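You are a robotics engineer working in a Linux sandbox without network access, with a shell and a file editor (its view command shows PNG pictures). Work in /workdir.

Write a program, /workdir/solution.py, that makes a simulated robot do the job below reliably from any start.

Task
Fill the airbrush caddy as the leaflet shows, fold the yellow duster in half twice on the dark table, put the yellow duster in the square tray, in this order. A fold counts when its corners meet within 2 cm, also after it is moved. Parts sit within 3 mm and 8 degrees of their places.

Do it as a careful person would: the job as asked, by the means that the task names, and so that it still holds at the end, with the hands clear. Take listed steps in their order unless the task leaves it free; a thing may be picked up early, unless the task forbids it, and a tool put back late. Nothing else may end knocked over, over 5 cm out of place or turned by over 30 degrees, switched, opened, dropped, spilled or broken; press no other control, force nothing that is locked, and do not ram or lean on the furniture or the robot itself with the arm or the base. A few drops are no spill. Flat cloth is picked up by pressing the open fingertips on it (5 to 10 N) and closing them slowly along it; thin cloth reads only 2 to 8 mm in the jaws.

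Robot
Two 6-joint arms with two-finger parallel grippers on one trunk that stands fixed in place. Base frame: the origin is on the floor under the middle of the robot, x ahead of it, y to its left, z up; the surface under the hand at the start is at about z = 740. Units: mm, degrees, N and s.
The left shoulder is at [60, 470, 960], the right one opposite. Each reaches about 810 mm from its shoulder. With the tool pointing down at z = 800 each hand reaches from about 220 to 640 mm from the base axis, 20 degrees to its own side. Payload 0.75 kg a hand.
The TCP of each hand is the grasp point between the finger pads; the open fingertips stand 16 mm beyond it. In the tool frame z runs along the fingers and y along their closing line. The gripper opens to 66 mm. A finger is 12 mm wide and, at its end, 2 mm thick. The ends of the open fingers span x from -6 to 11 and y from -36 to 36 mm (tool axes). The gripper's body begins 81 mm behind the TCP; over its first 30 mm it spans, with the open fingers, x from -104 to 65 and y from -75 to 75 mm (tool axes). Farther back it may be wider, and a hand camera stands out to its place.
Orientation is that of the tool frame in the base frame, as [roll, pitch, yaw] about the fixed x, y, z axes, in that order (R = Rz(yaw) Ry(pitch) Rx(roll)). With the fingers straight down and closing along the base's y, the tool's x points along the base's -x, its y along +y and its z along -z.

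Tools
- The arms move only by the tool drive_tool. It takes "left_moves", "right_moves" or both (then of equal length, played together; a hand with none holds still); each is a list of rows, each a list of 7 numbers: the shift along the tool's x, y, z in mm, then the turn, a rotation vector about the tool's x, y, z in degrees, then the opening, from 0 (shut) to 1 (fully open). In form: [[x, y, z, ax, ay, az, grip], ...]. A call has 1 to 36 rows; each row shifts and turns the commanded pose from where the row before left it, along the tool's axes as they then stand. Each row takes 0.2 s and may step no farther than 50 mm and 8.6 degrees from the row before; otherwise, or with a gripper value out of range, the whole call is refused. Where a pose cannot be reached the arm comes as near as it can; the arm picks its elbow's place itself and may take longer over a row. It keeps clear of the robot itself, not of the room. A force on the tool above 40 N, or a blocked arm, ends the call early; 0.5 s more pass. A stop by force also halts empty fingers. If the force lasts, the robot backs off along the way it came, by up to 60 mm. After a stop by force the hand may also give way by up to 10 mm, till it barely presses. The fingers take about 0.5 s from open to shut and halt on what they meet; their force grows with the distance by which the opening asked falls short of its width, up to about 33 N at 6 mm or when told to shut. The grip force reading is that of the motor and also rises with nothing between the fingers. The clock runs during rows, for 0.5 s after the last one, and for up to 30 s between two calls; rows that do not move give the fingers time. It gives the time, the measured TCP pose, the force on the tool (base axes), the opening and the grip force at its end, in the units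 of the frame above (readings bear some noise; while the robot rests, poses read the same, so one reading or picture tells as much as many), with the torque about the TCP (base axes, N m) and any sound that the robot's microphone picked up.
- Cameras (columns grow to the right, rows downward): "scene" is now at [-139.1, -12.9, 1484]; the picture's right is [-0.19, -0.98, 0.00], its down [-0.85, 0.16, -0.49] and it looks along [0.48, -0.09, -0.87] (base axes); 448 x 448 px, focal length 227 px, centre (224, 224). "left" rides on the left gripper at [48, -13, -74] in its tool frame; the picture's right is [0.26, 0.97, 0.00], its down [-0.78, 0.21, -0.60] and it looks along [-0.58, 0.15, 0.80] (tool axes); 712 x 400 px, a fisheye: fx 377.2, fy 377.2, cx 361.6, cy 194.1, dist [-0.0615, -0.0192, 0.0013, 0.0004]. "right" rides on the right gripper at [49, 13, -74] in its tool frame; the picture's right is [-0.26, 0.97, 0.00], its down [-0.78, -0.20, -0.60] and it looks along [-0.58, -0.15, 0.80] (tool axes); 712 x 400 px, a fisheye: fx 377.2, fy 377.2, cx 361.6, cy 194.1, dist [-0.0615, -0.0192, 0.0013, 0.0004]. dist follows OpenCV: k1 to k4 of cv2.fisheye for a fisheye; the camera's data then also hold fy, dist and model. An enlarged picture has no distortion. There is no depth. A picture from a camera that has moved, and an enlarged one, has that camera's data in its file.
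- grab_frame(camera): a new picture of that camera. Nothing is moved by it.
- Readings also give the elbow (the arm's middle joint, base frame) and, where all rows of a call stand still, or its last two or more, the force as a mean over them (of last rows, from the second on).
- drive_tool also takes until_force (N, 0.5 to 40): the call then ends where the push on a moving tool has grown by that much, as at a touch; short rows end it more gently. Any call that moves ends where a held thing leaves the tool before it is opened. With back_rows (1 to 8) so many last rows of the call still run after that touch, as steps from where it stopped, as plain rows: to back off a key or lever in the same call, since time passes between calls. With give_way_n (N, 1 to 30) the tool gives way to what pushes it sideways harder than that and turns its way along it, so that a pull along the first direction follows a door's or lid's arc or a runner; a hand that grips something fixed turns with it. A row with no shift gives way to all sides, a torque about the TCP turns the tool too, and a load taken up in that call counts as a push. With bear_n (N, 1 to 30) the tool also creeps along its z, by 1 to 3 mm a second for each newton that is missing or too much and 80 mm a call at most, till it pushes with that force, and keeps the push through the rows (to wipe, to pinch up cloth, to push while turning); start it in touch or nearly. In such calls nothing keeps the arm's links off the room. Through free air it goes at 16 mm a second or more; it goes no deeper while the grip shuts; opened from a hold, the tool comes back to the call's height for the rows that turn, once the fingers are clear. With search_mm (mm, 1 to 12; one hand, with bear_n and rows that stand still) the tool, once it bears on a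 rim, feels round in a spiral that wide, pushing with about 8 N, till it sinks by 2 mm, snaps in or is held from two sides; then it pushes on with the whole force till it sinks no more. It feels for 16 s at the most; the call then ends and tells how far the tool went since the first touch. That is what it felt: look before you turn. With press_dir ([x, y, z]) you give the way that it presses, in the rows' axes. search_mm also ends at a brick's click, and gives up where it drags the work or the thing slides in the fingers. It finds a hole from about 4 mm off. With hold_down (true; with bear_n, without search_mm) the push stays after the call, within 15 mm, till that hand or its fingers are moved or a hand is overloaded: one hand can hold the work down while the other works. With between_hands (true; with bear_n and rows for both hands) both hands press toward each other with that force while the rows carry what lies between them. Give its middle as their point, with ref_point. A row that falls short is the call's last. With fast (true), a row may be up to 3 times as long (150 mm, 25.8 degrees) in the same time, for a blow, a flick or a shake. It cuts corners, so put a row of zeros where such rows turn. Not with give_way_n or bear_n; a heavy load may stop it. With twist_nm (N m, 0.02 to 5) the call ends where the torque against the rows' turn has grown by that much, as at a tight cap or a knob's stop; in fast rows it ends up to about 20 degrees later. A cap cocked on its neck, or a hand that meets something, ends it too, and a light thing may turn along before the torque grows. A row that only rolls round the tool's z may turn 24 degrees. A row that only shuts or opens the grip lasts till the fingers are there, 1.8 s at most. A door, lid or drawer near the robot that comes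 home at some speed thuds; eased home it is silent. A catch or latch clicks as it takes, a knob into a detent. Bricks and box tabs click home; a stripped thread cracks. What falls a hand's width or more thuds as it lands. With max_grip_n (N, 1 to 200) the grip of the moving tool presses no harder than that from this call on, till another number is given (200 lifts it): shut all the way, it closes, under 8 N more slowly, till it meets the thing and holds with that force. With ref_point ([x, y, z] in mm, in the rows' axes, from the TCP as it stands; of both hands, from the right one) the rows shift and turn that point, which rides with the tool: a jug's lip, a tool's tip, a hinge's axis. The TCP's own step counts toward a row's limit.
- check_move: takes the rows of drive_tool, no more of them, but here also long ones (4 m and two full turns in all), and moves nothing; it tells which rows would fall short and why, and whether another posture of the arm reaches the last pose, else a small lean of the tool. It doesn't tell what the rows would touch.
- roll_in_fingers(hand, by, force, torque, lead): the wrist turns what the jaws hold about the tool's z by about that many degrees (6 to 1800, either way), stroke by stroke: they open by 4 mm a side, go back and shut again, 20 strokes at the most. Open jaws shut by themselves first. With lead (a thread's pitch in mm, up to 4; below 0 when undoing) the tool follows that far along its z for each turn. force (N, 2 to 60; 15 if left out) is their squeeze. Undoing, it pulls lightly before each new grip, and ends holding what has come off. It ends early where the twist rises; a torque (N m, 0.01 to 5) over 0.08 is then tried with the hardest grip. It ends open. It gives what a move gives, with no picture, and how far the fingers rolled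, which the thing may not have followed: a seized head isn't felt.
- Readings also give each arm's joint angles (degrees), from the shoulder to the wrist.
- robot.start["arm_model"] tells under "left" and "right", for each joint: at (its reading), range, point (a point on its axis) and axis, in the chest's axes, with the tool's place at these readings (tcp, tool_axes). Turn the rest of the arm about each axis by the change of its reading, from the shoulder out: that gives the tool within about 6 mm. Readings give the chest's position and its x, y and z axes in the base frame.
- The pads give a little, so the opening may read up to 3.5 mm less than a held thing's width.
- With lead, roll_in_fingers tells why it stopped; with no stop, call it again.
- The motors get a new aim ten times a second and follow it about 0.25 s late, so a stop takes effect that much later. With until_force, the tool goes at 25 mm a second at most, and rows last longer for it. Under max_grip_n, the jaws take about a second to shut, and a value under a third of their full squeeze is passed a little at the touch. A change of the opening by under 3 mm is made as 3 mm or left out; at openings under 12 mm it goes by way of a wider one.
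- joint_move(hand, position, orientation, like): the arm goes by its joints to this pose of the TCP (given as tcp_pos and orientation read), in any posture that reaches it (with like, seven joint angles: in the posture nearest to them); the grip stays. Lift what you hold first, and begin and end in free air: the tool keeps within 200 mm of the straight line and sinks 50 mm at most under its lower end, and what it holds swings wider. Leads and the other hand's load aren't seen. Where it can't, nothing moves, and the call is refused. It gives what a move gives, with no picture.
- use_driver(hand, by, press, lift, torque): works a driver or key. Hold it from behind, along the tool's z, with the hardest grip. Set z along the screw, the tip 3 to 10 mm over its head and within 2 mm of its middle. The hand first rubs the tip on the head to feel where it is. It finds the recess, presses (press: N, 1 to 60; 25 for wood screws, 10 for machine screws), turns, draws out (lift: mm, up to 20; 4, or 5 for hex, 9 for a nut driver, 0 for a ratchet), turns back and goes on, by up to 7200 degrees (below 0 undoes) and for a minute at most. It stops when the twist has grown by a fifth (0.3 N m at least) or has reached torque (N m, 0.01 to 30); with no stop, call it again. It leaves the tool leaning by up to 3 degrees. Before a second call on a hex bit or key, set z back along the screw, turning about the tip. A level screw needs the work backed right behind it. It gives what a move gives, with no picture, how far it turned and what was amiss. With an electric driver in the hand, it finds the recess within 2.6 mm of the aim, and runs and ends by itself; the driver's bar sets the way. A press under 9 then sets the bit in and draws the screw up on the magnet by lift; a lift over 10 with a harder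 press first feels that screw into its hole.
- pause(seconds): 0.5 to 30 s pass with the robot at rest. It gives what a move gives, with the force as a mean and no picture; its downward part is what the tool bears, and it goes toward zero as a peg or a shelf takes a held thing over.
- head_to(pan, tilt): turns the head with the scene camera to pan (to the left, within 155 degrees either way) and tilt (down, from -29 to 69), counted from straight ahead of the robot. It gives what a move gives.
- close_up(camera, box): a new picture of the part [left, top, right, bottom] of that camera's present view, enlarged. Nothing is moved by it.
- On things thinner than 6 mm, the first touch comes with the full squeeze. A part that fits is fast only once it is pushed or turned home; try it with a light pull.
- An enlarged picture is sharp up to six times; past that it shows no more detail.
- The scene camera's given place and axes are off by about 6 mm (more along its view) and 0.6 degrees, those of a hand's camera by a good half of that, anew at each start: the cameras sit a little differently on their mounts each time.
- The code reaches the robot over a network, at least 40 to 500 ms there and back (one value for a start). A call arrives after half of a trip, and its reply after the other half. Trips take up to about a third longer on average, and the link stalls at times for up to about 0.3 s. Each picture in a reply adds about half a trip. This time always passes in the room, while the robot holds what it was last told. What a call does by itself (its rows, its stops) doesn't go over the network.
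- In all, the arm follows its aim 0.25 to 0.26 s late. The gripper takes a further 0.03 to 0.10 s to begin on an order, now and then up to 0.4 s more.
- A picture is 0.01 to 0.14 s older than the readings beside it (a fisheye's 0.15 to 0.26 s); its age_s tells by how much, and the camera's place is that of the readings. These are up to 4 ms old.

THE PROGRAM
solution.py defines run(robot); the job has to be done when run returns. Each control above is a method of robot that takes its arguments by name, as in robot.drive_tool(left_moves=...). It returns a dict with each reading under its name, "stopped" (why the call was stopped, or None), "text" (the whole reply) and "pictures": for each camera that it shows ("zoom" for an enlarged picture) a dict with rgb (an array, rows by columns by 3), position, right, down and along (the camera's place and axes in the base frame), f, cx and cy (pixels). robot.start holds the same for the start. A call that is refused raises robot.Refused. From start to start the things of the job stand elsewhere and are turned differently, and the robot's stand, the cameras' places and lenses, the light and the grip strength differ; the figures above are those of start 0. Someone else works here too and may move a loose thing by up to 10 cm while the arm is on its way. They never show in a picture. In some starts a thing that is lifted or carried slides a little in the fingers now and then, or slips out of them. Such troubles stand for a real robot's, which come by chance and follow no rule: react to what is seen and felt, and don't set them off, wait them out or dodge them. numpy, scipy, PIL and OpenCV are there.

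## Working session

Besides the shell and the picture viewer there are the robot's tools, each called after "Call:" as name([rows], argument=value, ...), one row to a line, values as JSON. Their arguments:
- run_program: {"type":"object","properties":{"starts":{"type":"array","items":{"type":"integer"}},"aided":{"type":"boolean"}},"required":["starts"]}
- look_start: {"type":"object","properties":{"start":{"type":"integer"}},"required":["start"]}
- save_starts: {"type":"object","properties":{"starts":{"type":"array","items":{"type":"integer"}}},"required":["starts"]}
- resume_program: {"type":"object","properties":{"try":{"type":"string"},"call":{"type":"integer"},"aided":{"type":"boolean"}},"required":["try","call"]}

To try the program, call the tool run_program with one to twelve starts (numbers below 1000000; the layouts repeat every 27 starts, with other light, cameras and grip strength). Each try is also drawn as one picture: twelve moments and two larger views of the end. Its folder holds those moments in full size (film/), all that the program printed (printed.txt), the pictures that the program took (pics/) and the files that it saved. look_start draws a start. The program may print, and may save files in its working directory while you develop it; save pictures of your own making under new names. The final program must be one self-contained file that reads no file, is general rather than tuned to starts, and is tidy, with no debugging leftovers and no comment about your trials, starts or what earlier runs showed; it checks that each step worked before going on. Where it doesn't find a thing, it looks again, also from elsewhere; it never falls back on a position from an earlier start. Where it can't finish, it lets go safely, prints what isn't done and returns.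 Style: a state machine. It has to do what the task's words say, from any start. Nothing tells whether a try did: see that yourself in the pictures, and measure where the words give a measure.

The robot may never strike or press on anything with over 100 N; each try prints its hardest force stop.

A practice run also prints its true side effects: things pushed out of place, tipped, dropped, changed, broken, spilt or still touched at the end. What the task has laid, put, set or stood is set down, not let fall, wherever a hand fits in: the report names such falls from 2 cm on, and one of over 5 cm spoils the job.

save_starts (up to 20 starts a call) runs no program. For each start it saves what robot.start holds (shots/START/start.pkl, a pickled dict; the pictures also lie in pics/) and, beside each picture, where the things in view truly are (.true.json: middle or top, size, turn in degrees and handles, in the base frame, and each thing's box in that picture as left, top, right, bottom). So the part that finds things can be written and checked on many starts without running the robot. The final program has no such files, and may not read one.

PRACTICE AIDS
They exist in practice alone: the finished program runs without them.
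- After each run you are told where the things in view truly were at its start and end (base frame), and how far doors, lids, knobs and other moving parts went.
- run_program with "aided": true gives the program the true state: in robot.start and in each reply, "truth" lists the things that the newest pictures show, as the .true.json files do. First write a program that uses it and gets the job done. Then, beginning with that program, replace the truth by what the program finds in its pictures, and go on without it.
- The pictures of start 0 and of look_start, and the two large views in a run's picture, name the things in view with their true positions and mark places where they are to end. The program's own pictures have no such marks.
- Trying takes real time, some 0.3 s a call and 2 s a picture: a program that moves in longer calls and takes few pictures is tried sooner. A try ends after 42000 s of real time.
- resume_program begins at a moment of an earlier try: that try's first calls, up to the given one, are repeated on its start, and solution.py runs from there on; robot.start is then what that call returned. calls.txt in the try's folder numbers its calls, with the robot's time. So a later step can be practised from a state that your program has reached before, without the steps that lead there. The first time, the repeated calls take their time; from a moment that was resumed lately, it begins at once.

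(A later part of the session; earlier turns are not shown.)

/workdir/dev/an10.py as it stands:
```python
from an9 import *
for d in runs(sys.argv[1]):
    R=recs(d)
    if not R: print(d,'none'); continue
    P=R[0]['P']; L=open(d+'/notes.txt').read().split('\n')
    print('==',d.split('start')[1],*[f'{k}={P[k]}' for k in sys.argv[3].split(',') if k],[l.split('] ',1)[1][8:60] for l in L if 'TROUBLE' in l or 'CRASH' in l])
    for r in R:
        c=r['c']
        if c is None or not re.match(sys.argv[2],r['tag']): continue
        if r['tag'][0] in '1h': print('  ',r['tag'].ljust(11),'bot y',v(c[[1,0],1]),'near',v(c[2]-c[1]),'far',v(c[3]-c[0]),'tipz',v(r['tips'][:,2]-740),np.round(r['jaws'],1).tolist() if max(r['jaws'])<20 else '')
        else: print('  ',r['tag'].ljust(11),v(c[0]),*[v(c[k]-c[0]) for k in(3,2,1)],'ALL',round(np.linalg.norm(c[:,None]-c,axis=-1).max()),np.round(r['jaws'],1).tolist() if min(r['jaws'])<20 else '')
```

View /workdir/dev/a.png

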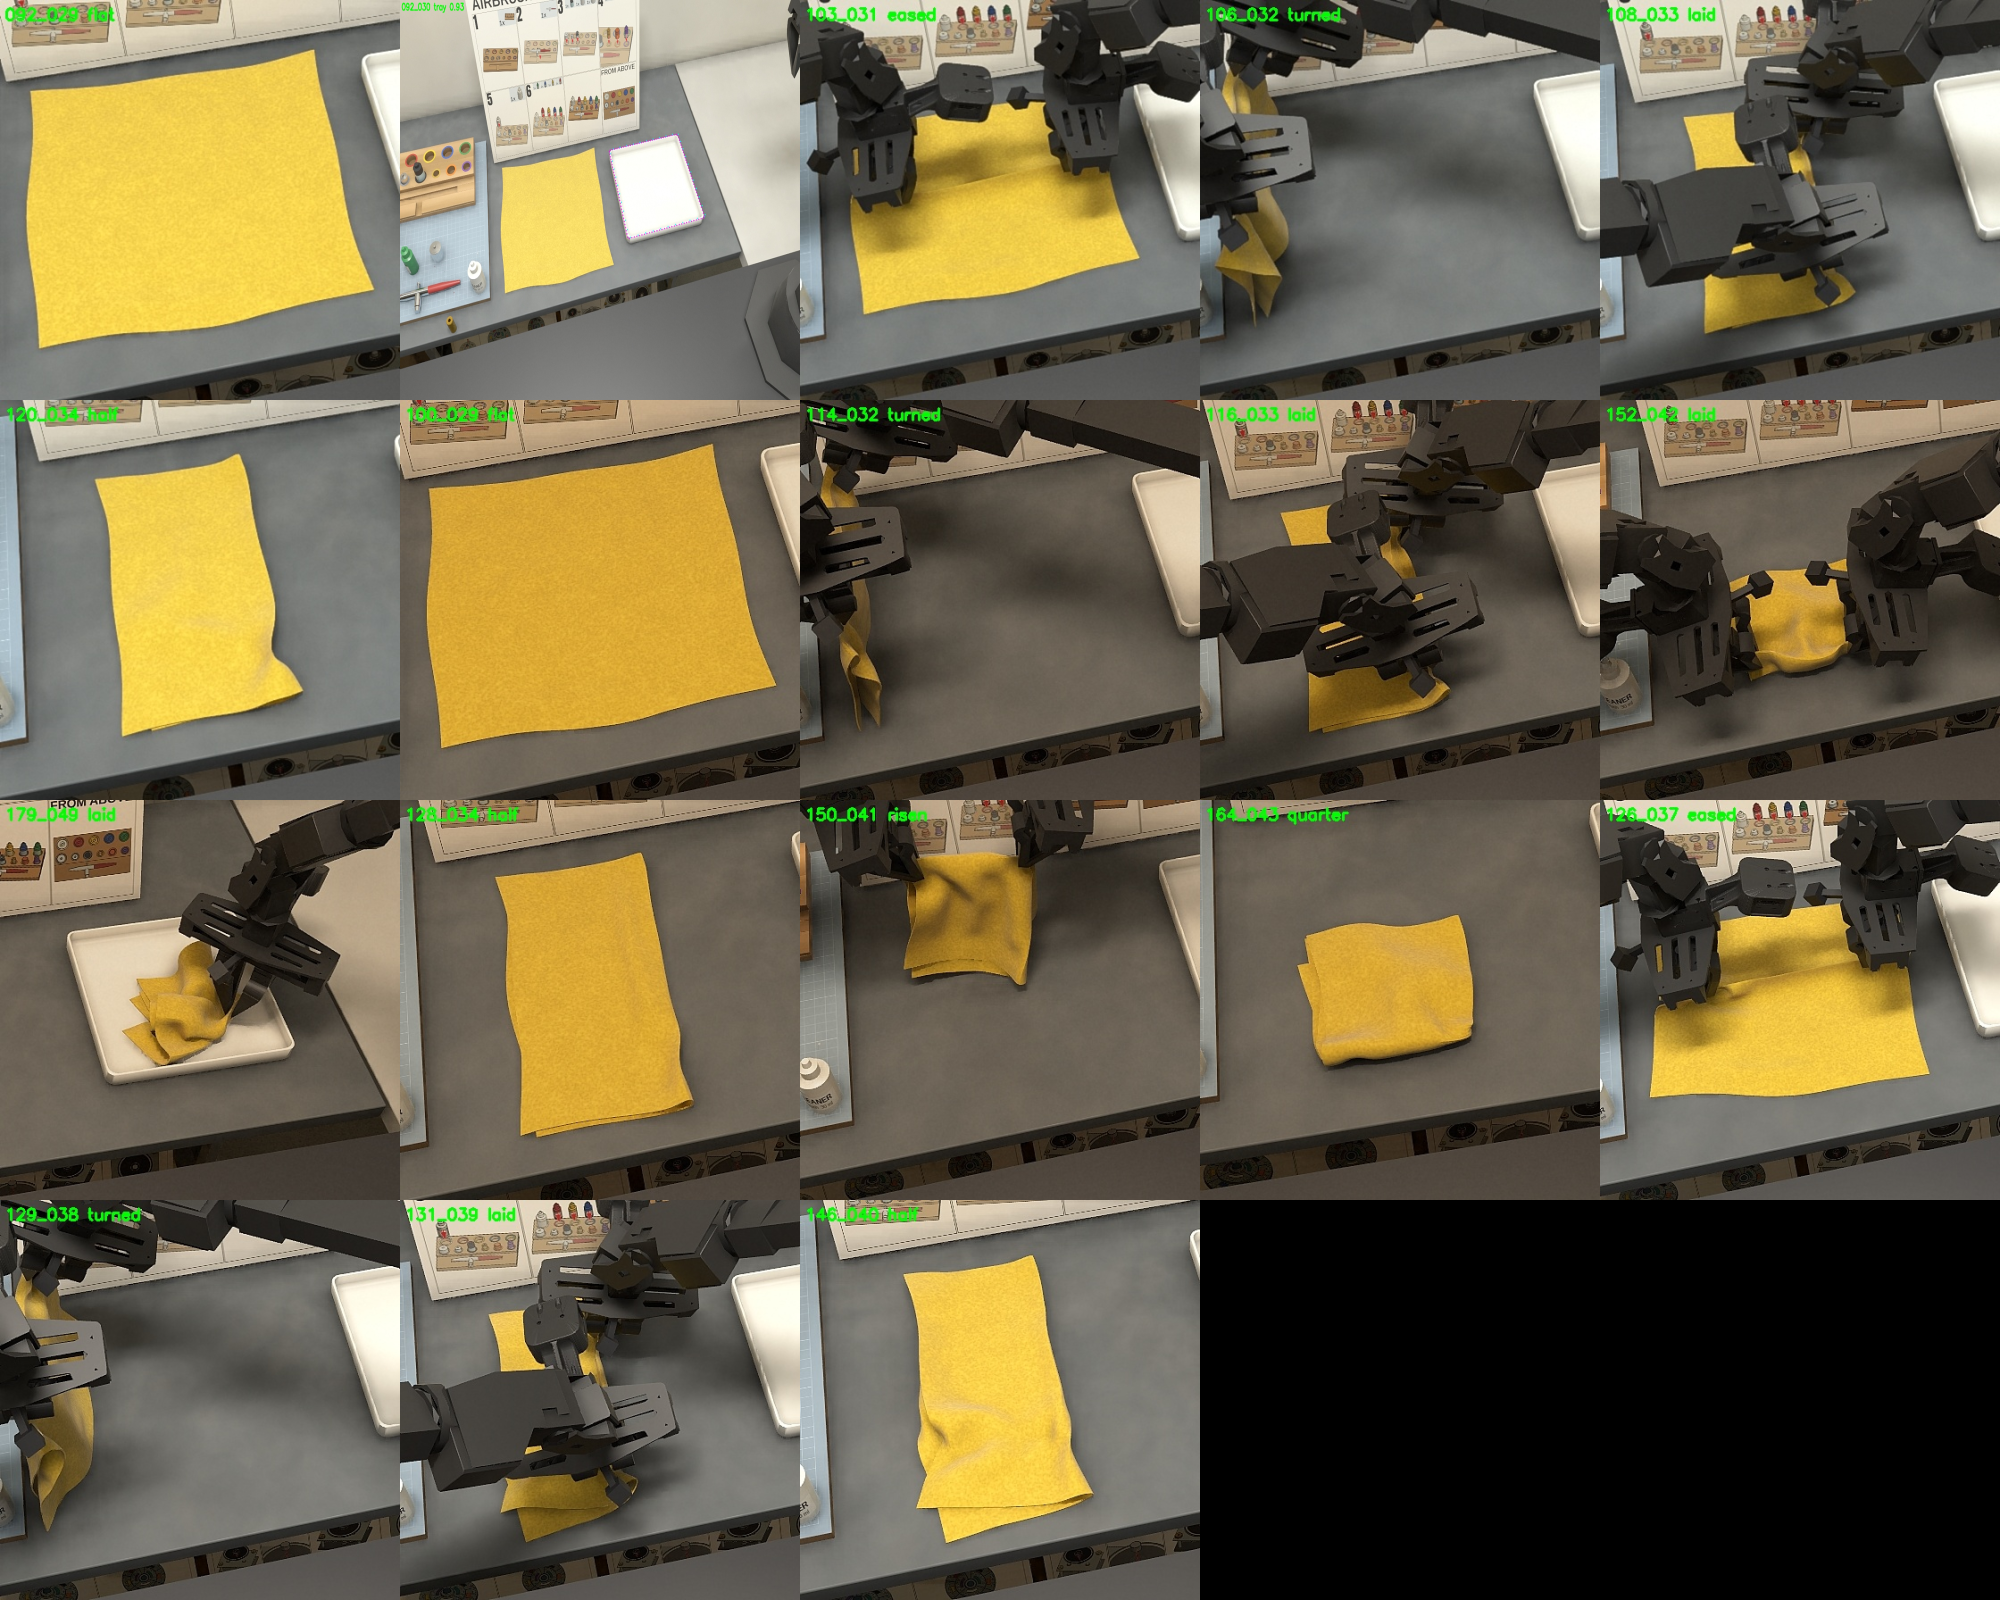

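```bash
cd /workdir/runs; for d in 015_start* 016_start*; do echo "== $d $(grep -h '] P ' $d/notes.txt | cut -c1-200)"; grep -h "TRUTH \(flat\|eased\|turned\|half \[\|quarter\|risen\|hanging\)" $d/notes.txt | grep -v "half down" | sed 's/.*TRUTH//' | cut -c1-150; done | head -150
```

```text
== 015_start120 [0 0s] P {'opening': 38, 'two_opening': 44, 'inset': 50, 'force': 2, 'rows': 10, 'lean': 25, 'stroke': 15, 'bite': 32, 'tilt': 8, 'stow_opening': 40, 'drag': 50, 'two_off': 0}
 flat [[555, -160, 741], [559, 101, 741], [296, 108, 741], [292, -153, 741]] 1.0 742.0 pairs 263.09 263.09 all 372.7
 eased [[541, -156, 741], [540, 104, 741], [309, 106, 741], [308, -154, 741]] 0.92 764.0 pairs 233.01 231.01 all 349.95
 risen [[470, -157, 742], [469, 102, 743], [466, 94, 741], [459, -154, 750]] 0.11 874.0 pairs 13.93 8.77 all 259.0
== 015_start147 [0 0s] P {'opening': 24, 'two_opening': 30, 'inset': 30, 'force': 2, 'rows': 10, 'lean': 40, 'stroke': 0, 'bite': 24, 'tilt': 16, 'stow_opening': 32, 'drag': 50, 'two_off': 15}
 flat [[555, -160, 741], [559, 101, 741], [296, 108, 741], [292, -153, 741]] 1.0 742.0 pairs 263.09 263.09 all 372.7
 eased [[556, -164, 741], [567, 97, 741], [309, 112, 741], [296, -148, 741]] 1.0 743.0 pairs 260.49 258.44 all 370.38
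== 015_start174 [0 0s] P {'opening': 30, 'two_opening': 36, 'inset': 30, 'force': 1, 'rows': 10, 'lean': 0, 'stroke': 30, 'bite': 24, 'tilt': 4, 'stow_opening': 32, 'drag': 70, 'two_off': 0}
 flat [[555, -160, 741], [559, 100, 741], [296, 107, 741], [292, -153, 741]] 1.0 742.0 pairs 263.09 263.09 all 371.98
 eased [[535, -161, 741], [540, 100, 741], [312, 113, 741], [297, -147, 741]] 0.93 765.0 pairs 238.41 228.37 all 353.28
 risen [[485, -167, 769], [494, 92, 755], [490, 104, 754], [485, -144, 745]] 0.15 884.0 pairs 33.24 12.69 all 271.46
 half [[431, -159, 741], [435, 101, 743], [430, 112, 741], [434, -147, 741]] 0.53 755.0 pairs 12.37 12.25 all 271.0
 eased [[434, -151, 743], [436, 78, 742], [425, 104, 741], [435, -152, 741]] 0.5 766.0 pairs 2.45 28.25 all 256.2
 risen [[417, 29, 742], [432, 57, 767], [423, 128, 741], [421, -91, 741]] 0.25 880.0 pairs 120.07 76.14 all 219.01
 quarter [[405, 5, 741], [429, -1, 746], [398, 98, 747], [413, -119, 742]] 0.26 777.0 pairs 124.26 103.74 all 217.58
 eased [[410, -4, 741], [437, -17, 744], [406, 90, 746], [406, -114, 759]] 0.25 776.0 pairs 111.53 111.42 all 204.41
== 015_start39 [0 0s] P {'opening': 30, 'two_opening': 36, 'inset': 30, 'force': 2, 'rows': 10, 'lean': 0, 'stroke': 15, 'bite': 24, 'tilt': 8, 'stow_opening': 32, 'drag': 50, 'two_off': 0}
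 flat [[555, -160, 741], [559, 101, 741], [296, 108, 741], [292, -153, 741]] 1.0 742.0 pairs 263.09 263.09 all 372.7
 eased [[521, -165, 741], [540, 95, 741], [325, 114, 741], [297, -143, 741]] 0.87 762.0 pairs 225.08 215.84 all 340.96
 risen [[459, -165, 772], [481, 92, 756], [451, 110, 774], [449, -145, 761]] 0.15 883.0 pairs 24.92 39.34 all 275.12
 half [[417, -159, 741], [436, 101, 741], [404, 119, 742], [420, -140, 741]] 0.51 765.0 pairs 19.24 36.73 all 278.31
 eased [[387, -150, 741], [440, 80, 741], [412, 104, 742], [391, -134, 741]] 0.44 783.0 pairs 16.49 36.89 all 255.23
 risen [[395, 2, 741], [413, 49, 741], [393, 57, 742], [359, 17, 742]] 0.13 877.0 pairs 39.01 21.56 all 62.78
 quarter [[361, -89, 741], [422, 14, 741], [373, 48, 741], [336, -55, 741]] 0.3 766.0 pairs 42.2 59.64 all 137.52
 eased [[361, -92, 741], [426, -4, 741], [367, 43, 741], [336, -61, 741]] 0.29 774.0 pairs 39.82 75.43 all 135.13
== 015_start66 [0 0s] P {'opening': 22, 'two_opening': 28, 'inset': 30, 'force': 2, 'rows': 10, 'lean': 0, 'stroke': 15, 'bite': 18, 'tilt': 8, 'stow_opening': 26, 'drag': 50, 'two_off': 0}
 flat [[555, -160, 741], [559, 101, 741], [296, 108, 741], [292, -153, 741]] 1.0 742.0 pairs 263.09 263.09 all 372.7
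 eased [[530, -157, 741], [538, 104, 741], [305, 111, 741], [303, -149, 741]] 0.92 761.0 pairs 227.14 233.11 all 349.93
== 015_start93 [0 0s] P {'opening': 30, 'two_opening': 36, 'inset': 18, 'force': 2, 'rows': 10, 'lean': 25, 'stroke': 15, 'bite': 24, 'tilt': 0, 'stow_opening': 32, 'drag': 50, 'two_off': -20}
 flat [[555, -160, 741], [559, 101, 741], [296, 108, 741], [292, -153, 741]] 1.0 742.0 pairs 263.09 263.09 all 372.7
 eased [[529, -157, 741], [533, 103, 741], [299, 105, 741], [306, -155, 741]] 0.91 759.0 pairs 223.01 234.01 all 348.63
 risen [[457, -162, 760], [472, 97, 752], [453, 104, 746], [427, -152, 761]] 0.16 878.0 pairs 31.64 21.12 all 266.4
== 016_start120 [0 0s] P {'two': 'lay_fold', 'opening': 46}
 flat [[555, -160, 741], [559, 101, 741], [296, 108, 741], [292, -153, 741]] 1.0 742.0 pairs 263.09 263.09 all 372.7
 eased [[529, -158, 741], [532, 102, 741], [328, 118, 741], [296, -140, 741]] 0.87 775.0 pairs 233.69 204.63 all 341.43
 turned [[545, 102, 762], [309, 113, 747], [285, 119, 757], [529, 70, 741]] 0.17 879.0 pairs 41.48 26.68 all 260.6
 half [[541, 65, 745], [302, 77, 741], [267, 57, 741], [519, 30, 741]] 0.49 763.0 pairs 41.53 40.31 all 274.15
 eased [[541, 68, 744], [298, 68, 750], [296, 49, 757], [520, 33, 741]] 0.46 769.0 pairs 40.93 20.35 all 246.08
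 hanging [[333, 15, 741], [296, 61, 949], [296, 50, 992], [278, 19, 745]] 0.09 1003.0 pairs 55.29 44.38 all 256.12
 quarter [[327, 6, 741], [409, 10, 750], [329, 11, 746], [275, 20, 741]] 0.3 768.0 pairs 53.85 80.11 all 134.67
 eased [[324, 10, 741], [409, 6, 750], [325, 12, 747], [273, 25, 741]] 0.29 772.0 pairs 53.16 84.27 all 137.62
== 016_start147 [0 0s] P {'two': 'lay_fold', 'plough': 0, 'gap': 2, 'opening2': 40, 'force': 1.3, 'opening3': 46, 'plough3': 0}
 flat [[555, -160, 741], [559, 101, 741], [296, 108, 741], [292, -153, 741]] 1.0 742.0 pairs 263.09 263.09 all 372.7
 eased [[543, -153, 741], [540, 107, 741], [308, 106, 741], [314, -153, 741]] 0.9 771.0 pairs 229.0 232.0 all 349.72
 turned [[548, 93, 752], [296, 113, 743], [302, 101, 747], [537, 76, 752]] 0.14 881.0 pairs 20.25 14.0 all 252.95
 half [[541, 73, 743], [281, 71, 741], [281, 49, 741], [534, 64, 741]] 0.51 761.0 pairs 11.58 22.0 all 261.11
 eased [[527, 67, 742], [293, 67, 772], [270, 42, 745], [521, 56, 741]] 0.48 779.0 pairs 12.57 43.39 all 258.23
 hanging [[319, 48, 741], [292, 70, 988], [244, 16, 936], [305, -8, 741]] 0.11 997.0 pairs 57.72 89.02 all 259.35
 quarter [[321, 49, 741], [338, 20, 746], [384, -13, 742], [298, -8, 741]] 0.29 781.0 pairs 61.47 56.75 all 88.4
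 eased [[322, 52, 741], [350, 3, 748], [392, -28, 742], [300, -11, 741]] 0.29 780.0 pairs 66.73 52.55 all 106.31
== 016_start174 [0 0s] P {'two': 'lay_fold', 'opening2': 44, 'tilt': 8, 'inset2': 30, 'opening': 54, 'carry': 150}
 flat [[555, -160, 741], [559, 100, 741], [296, 107, 741], [292, -153, 741]] 1.0 742.0 pairs 263.09 263.09 all 371.98
 eased [[510, -165, 741], [533, 95, 741], [327, 113, 741], [308, -145, 741]] 0.82 775.0 pairs 202.99 206.78 all 332.83
 turned [[553, 84, 778], [302, 104, 749], [285, 84, 753], [539, 65, 744]] 0.13 878.0 pairs 41.39 26.55 all 269.16
 half [[556, 31, 741], [303, 75, 742], [291, 69, 741], [531, -6, 741]] 0.47 762.0 pairs 44.65 13.45 all 267.71
 eased [[566, 30, 741], [325, 66, 767], [323, 49, 765], [540, -8, 741]] 0.45 769.0 pairs 46.04 17.23 all 245.06
 hanging [[390, 93, 741], [322, 67, 982], [321, 52, 979], [338, 36, 741]] 0.16 982.0 pairs 77.16 15.33 all 251.76
 quarter [[376, 94, 741], [388, 63, 760], [386, 54, 758], [309, 27, 749]] 0.27 773.0 pairs 95.09 9.43 all 95.09
 eased [[380, 95, 741], [393, 59, 760], [390, 52, 756], [305, 31, 750]] 0.26 774.0 pairs 99.01 8.6 all 99.01
== 016_start201 [0 0s] P {'two': 'drape_two', 'opening2': 56, 'force': 1.3, 'opening': 54}
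 flat [[555, -160, 741], [559, 100, 741], [296, 107, 741], [292, -153, 741]] 1.0 742.0 pairs 263.09 263.09 all 371.98
 eased [[528, -157, 741], [526, 103, 741], [314, 108, 741], [316, -152, 741]] 0.83 777.0 pairs 212.06 212.06 all 340.62
 turned [[545, 95, 772], [300, 127, 750], [282, 109, 744], [538, 94, 752]] 0.13 885.0 pairs 21.21 26.15 all 264.86
 half [[558, 33, 742], [302, 85, 743], [292, 88, 742], [549, 52, 741]] 0.52 764.0 pairs 21.05 10.49 all 271.63
 eased [[534, 31, 741], [326, 80, 743], [321, 89, 742], [522, 57, 741]] 0.43 774.0 pairs 28.64 10.34 all 220.76
 risen [[493, 33, 746], [456, 56, 760], [461, 65, 754], [479, 57, 754]] 0.1 880.0 pairs 28.91 11.92 all 45.96
 quarter [[452, 37, 741], [415, 54, 741], [430, 60, 741], [440, 66, 742]] 0.27 773.0 pairs 31.4 16.16 all 40.72
 eased [[448, 45, 744], [427, 68, 741], [442, 74, 741], [451, 75, 742]] 0.25 773.0 pairs 30.22 16.16 all 31.29
== 016_start228 [0 0s] P {'two': 'drape_two', 'opening2': 50, 'seed': 30, 'inset2': 28, 'inset': 40, 'carry': 150}
 flat [[555, -160, 741], [559, 100, 741], [296, 107, 741], [292, -153, 741]] 1.0 742.0 pairs 263.09 263.09 all 371.98
 eased [[540, -159, 741], [541, 102, 741], [310, 104, 741], [311, -156, 741]] 0.92 764.0 pairs 229.02 231.01 all 349.38
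 turned [[550, 94, 750], [290, 108, 746], [289, 91, 750], [544, 90, 751]] 0.12 878.0 pairs 7.28 17.49 all 261.02
 half [[545, 70, 742], [284, 72, 741], [280, 61, 741], [540, 62, 741]] 0.53 754.0 pairs 9.49 11.7 all 265.15
 eased [[514, 66, 742], [318, 74, 742], [308, 68, 741], [511, 57, 741]] 0.41 787.0 pairs 9.54 11.7 all 206.01
 risen [[471, 73, 759], [426, 79, 778], [428, 74, 760], [471, 63, 756]] 0.13 886.0 pairs 10.44 18.79 all 52.58
 quarter [[434, 65, 742], [405, 75, 741], [431, 67, 741], [432, 56, 743]] 0.27 766.0 pairs 9.27 27.2 all 33.08
 eased [[420, 49, 745], [396, 62, 741], [419, 55, 742], [420, 40, 746]] 0.24 773.0 pairs 9.06 24.06 all 32.94
== 016_start255 [0 0s] P {'two': 'drape_two', 'opening2': 60, 'seed': 50, 'inset2': 35, 'opening': 46, 'inset': 40, 'opening3': 46}
 flat [[555, -160, 741], [559, 101, 741], [296, 108, 741], [292, -153, 741]] 1.0 742.0 pairs 263.09 263.09 all 372.7
 eased [[526, -162, 741], [535, 99, 741], [316, 108, 741], [336, -150, 741]] 0.82 764.0 pairs 190.38 219.18 all 342.05
 turned [[556, 92, 764], [301, 110, 743], [275, 99, 761], [530, 79, 741]] 0.12 877.0 pairs 37.07 33.48 all 281.1
 half [[547, 65, 741], [293, 80, 741], [270, 51, 741], [505, 23, 741]] 0.53 760.0 pairs 59.4 37.01 all 277.35
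 eased [[514, 50, 741], [320, 57, 741], [296, 24, 741], [470, 18, 741]] 0.39 803.0 pairs 54.41 40.8 all 219.54
 risen [[491, 69, 761], [457, 59, 770], [442, 53, 741], [459, 44, 769]] 0.16 884.0 pairs 41.39 33.2 all 55.29
 quarter [[437, 66, 741], [416, 44, 741], [424, 51, 741], [412, 40, 748]] 0.24 769.0 pairs 36.74 10.63 all 36.74
 eased [[433, 68, 747], [411, 52, 742], [416, 61, 741], [406, 47, 748]] 0.21 776.0 pairs 34.22 10.34 all 34.22
== 016_start39 [0 0s] P {'two': 'corner_over'}
 flat [[556, -159, 741], [558, 101, 741], [296, 108, 741], [293, -153, 741]] 1.0 742.0 pairs 263.07 262.09 all 372.68
 eased [[522, -164, 741], [544, 95, 741], [310, 108, 741], [313, -152, 741]] 0.88 765.0 pairs 209.34 234.36 all 344.86
 turned [[555, 101, 775], [301, 126, 741], [300, 124, 746], [534, 85, 752]] 0.15 878.0 pairs 35.01 5.48 all 257.67
 half [[557, 32, 742], [301, 78, 741], [296, 59, 741], [543, 32, 741]] 0.48 775.0 pairs 14.04 19.65 all 262.39
 eased [[552, 40, 742], [314, 74, 762], [292, 53, 746], [545, 27, 741]] 0.49 771.0 pairs 14.8 34.37 all 260.36
 quarter [[499, 61, 741], [473, 47, 745], [452, 30, 746], [495, 47, 741]] 0.3 763.0 pairs 14.56 27.04 all 56.52
 eased [[501, 67, 742], [472, 51, 745], [452, 38, 746], [498, 53, 741]] 0.29 773.0 pairs 14.35 23.87 all 57.08
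== 016_start66 [0 0s] P {'two': 'corner_over', 'plough': 0, 'gap': -2, 'tilt': 0, 'opening': 46, 'carry': 150, 'plough3': 0}
 flat [[555, -160, 741], [559, 101, 741], [296, 108, 741], [292, -153, 741]] 1.0 742.0 pairs 263.09 263.09 all 372.7
 eased [[528, -163, 741], [537, 97, 741], [319, 112, 741], [305, -148, 741]] 0.87 766.0 pairs 223.5 218.52 all 345.41
 turned [[556, 75, 757], [334, 107, 741], [278, 94, 758], [526, 48, 741]] 0.17 873.0 pairs 43.42 59.95 all 278.65
 half [[557, 42, 741], [306, 74, 741], [270, 46, 741], [524, 15, 741]] 0.5 756.0 pairs 42.64 45.61 all 287.03
== 016_start93 [0 0s] P {'two': 'corner_over', 'opening2': 26, 'tilt': 10, 'force': 1.3, 'opening3': 46}
 flat [[555, -160, 741], [559, 101, 741], [296, 108, 741], [292, -153, 741]] 1.0 742.0 pairs 263.09 263.09 all 372.7
 eased [[540, -159, 741], [539, 102, 741], [306, 102, 741], [311, -159, 741]] 0.92 765.0 pairs 229.0 233.0 all 350.54
 turned [[550, 103, 755], [315, 146, 753], [294, 105, 748], [540, 85, 755]] 0.13 883.0 pairs 20.59 46.34 all 256.1
 half [[540, 77, 743], [280, 78, 741], [275, 50, 742], [533, 67, 741]] 0.52 762.0 pairs 12.37 28.46 all 266.37
 eased [[538, 75, 743], [294, 77, 751], [277, 40, 742], [532, 64, 741]] 0.5 765.0 pairs 12.69 41.7 all 263.34
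 quarter [[484, 89, 743], [449, 83, 747], [422, 34, 744], [480, 76, 741]] 0.3 774.0 pairs 13.75 56.03 all 82.89
 eased [[489, 90, 743], [455, 84, 747], [426, 37, 744], [486, 78, 741]] 0.28 775.0 pairs 12.53 55.31 all 82.33
```

```bash
cd /workdir/dev; python an10.py 023 'half|quarter|stowed|rumpled' gap,opening | cut -c1-170; python an10.py 021 'half$|quarter|stowed|rumpled' tilt,opening,inset | cut -c1-170
```

```text
== 999 gap=(0, 5, -5, 0, 5) opening=(0, 35, 32, 0, 44) ['fill the move was stopped: stopped in row 3 (left ha', 'fill the large colour cup is not where it was expect', 'f
   half        bot y (-48,-44) near (9,-3,12) far (0,-14,13) tipz (300,302) 
   rumpled     (489,-14,741) (-1,-7,5) (-52,52,25) (-65,43,14) ALL 82 
== 1027 gap=(0, 5, -3, 0, 5) opening=(0, 35, 37, 0, 44) ['fill the move was stopped: stopped in row 26 (left h', 'fill the large colour cup is not where it was seen', 'fi
   half        bot y (-52,-22) near (5,5,11) far (0,-11,15) tipz (299,296) 
   quarter     (469,-13,741) (0,0,9) (-35,4,29) (-46,-6,15) ALL 49 
   stowed      (526,-338,745) (0,-2,8) (-30,5,31) (-53,-11,13) ALL 56 
/workdir/runs/023_start1055 none
== 1083 gap=(0, 5, -3, 0, 5) opening=(0, 35, 32, 0, 44) ['fill the nozzle pot is not where it was expected', 'fill no way to take the nozzle pot', 'fill the nozzle pot is
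== 1112 gap=(0, 5, -5, 0, 5) opening=(0, 35, 32, 0, 44) ['fill the fingers do not get round the brass hose cou']
   rumpled     (631,-29,741) (-3,-90,0) (-247,-50,8) (-249,-8,0) ALL 259 
== 1141 gap=(0, 5, -3, 0, 5) opening=(0, 35, 37, 0, 44) []
   half        bot y (-44,-27) near (6,-1,10) far (1,-12,14) tipz (296,300) 
   quarter     (465,-25,741) (0,-3,2) (22,2,9) (-33,-16,24) ALL 60 
   stowed      (523,-277,745) (0,-8,1) (24,-10,6) (-35,-18,26) ALL 63 
/workdir/runs/023_start1169 none
== 1198 gap=(0, 5, -3, 0, 5) opening=(0, 35, 32, 0, 44) ['fill the fingers do not get round the blue paint bot']
   half        bot y (-47,-33) near (7,-37,5) far (-4,-44,5) tipz (301,300) 
   quarter     (522,-39,741) (1,-42,3) (-24,-78,32) (-46,-16,12) ALL 88 
   stowed      (575,-330,745) (-10,-44,3) (-48,-75,20) (-65,-11,18) ALL 91 
== 1228 gap=(0, 5, -5, 0, 5) opening=(0, 35, 32, 0, 44) ['fill the nozzle pot is not where it was seen', 'fill the nozzle pot is not where it was seen', 'fill the nozzle 
   half        bot y (-23,-13) near (5,-4,11) far (-1,-10,13) tipz (299,304) 
   rumpled     (512,-15,741) (0,-4,4) (-50,88,8) (-92,-110,30) ALL 204 
== 1259 gap=(0, 5, -3, 0, 5) opening=(0, 35, 37, 0, 44) ['fill no way to take the airbrush', 'fill the move was stopped: a pose was not reached', 'fill the small colour c
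   half        bot y (13,26) near (2,-19,8) far (-11,-68,5) tipz (301,305) 
   quarter     (531,3,741) (-10,-69,3) (26,-19,5) (-48,-17,17) ALL 75 
   quarter     (525,28,741) (-6,-69,3) (26,-17,4) (-49,-19,15) ALL 76 
   stowed      (560,-166,745) (-16,-66,3) (24,-13,0) (-41,-16,21) ALL 68 
== 1294 gap=(0, 5, -5, 0, 5) opening=(0, 35, 37, 0, 44) ['fill no way to take the airbrush', 'fill no way to take the airbrush', 'fill no way to take the airbrush', 'fill
   half        bot y (-48,-25) near (6,1,12) far (0,-11,14) tipz (299,302) 
   half        bot y (-47,-0) near (5,2,9) far (1,-11,14) tipz (297,295) 
   quarter     (472,-17,741) (-9,4,7) (-13,6,29) (-76,-16,27) ALL 82 
   stowed      (537,-294,745) (-9,6,6) (5,14,22) (-84,-14,11) ALL 94 
== 1317 gap=(0, 5, -3, 0, 5) opening=(0, 35, 32, 0, 44) []
   half        bot y (-50,-23) near (5,1,12) far (-1,-14,15) tipz (298,303) 
   quarter     (474,-34,741) (-2,1,1) (6,6,10) (-98,-72,18) ALL 130 
   stowed      (473,-341,745) (0,-2,2) (10,-1,12) (-109,-43,17) ALL 126 
== 687 tilt=(0, 2, 9, 0, 8) opening=(0, 35, 38, 0, 44) inset=(0, 13, 16, 0, 0) ['fill the fingers do not get round the small colour c', 'fill the fingers do not get round
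== 714 tilt=(0, 2, 12, 0, 8) opening=(0, 35, 38, 0, 44) inset=(0, 13, 16, 0, 0) ['fill the fingers do not get round the small colour c', 'the duster is not in the fingers
== 741 tilt=(0, 2, 7, 0, 8) opening=(0, 35, 44, 0, 44) inset=(0, 13, 16, 0, 0) ['the duster is not in the fingers']
== 768 tilt=(0, 2, 9, 0, 8) opening=(0, 35, 44, 0, 44) inset=(0, 13, 16, 0, 0) ['only one layer is in the fingers', 'only one layer is in the fingers', 'only one layer is
   half        bot y (-14,-23) near (-1,-8,12) far (-7,0,13) tipz (297,302) 
== 795 tilt=(0, 2, 12, 0, 8) opening=(0, 35, 44, 0, 44) inset=(0, 13, 16, 0, 0) ['the duster is not in the fingers']
== 822 tilt=(0, 2, 7, 0, 8) opening=(0, 35, 38, 0, 44) inset=(0, 13, 22, 0, 0) ['the duster is not in the fingers']
== 849 tilt=(0, 2, 9, 0, 8) opening=(0, 35, 38, 0, 44) inset=(0, 13, 22, 0, 0) ['the duster is not in the fingers']
== 876 tilt=(0, 2, 12, 0, 8) opening=(0, 35, 38, 0, 44) inset=(0, 13, 22, 0, 0) ['only one layer is in the fingers', 'only one layer is in the fingers', 'only one layer i
   half        bot y (-17,-24) near (1,-5,11) far (-3,-4,12) tipz (300,302) 
== 903 tilt=(0, 2, 7, 0, 8) opening=(0, 35, 44, 0, 44) inset=(0, 13, 22, 0, 0) ['the duster is not in the fingers']
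== 930 tilt=(0, 2, 9, 0, 8) opening=(0, 35, 44, 0, 44) inset=(0, 13, 22, 0, 0) ['fill the fingers do not get round the moisture trap', 'the duster is not in the fingers']
== 957 tilt=(0, 2, 12, 0, 8) opening=(0, 35, 44, 0, 44) inset=(0, 13, 22, 0, 0) ['the duster is not in the fingers']
== 984 tilt=(0, 2, 7, 0, 8) opening=(0, 35, 38, 0, 44) inset=(0, 13, 16, 0, 0) ['fill the fingers do not get round the moisture trap', 'only one layer is in the fingers',
   half        bot y (-12,-10) near (0,-7,12) far (-5,-7,13) tipz (301,302) 
```

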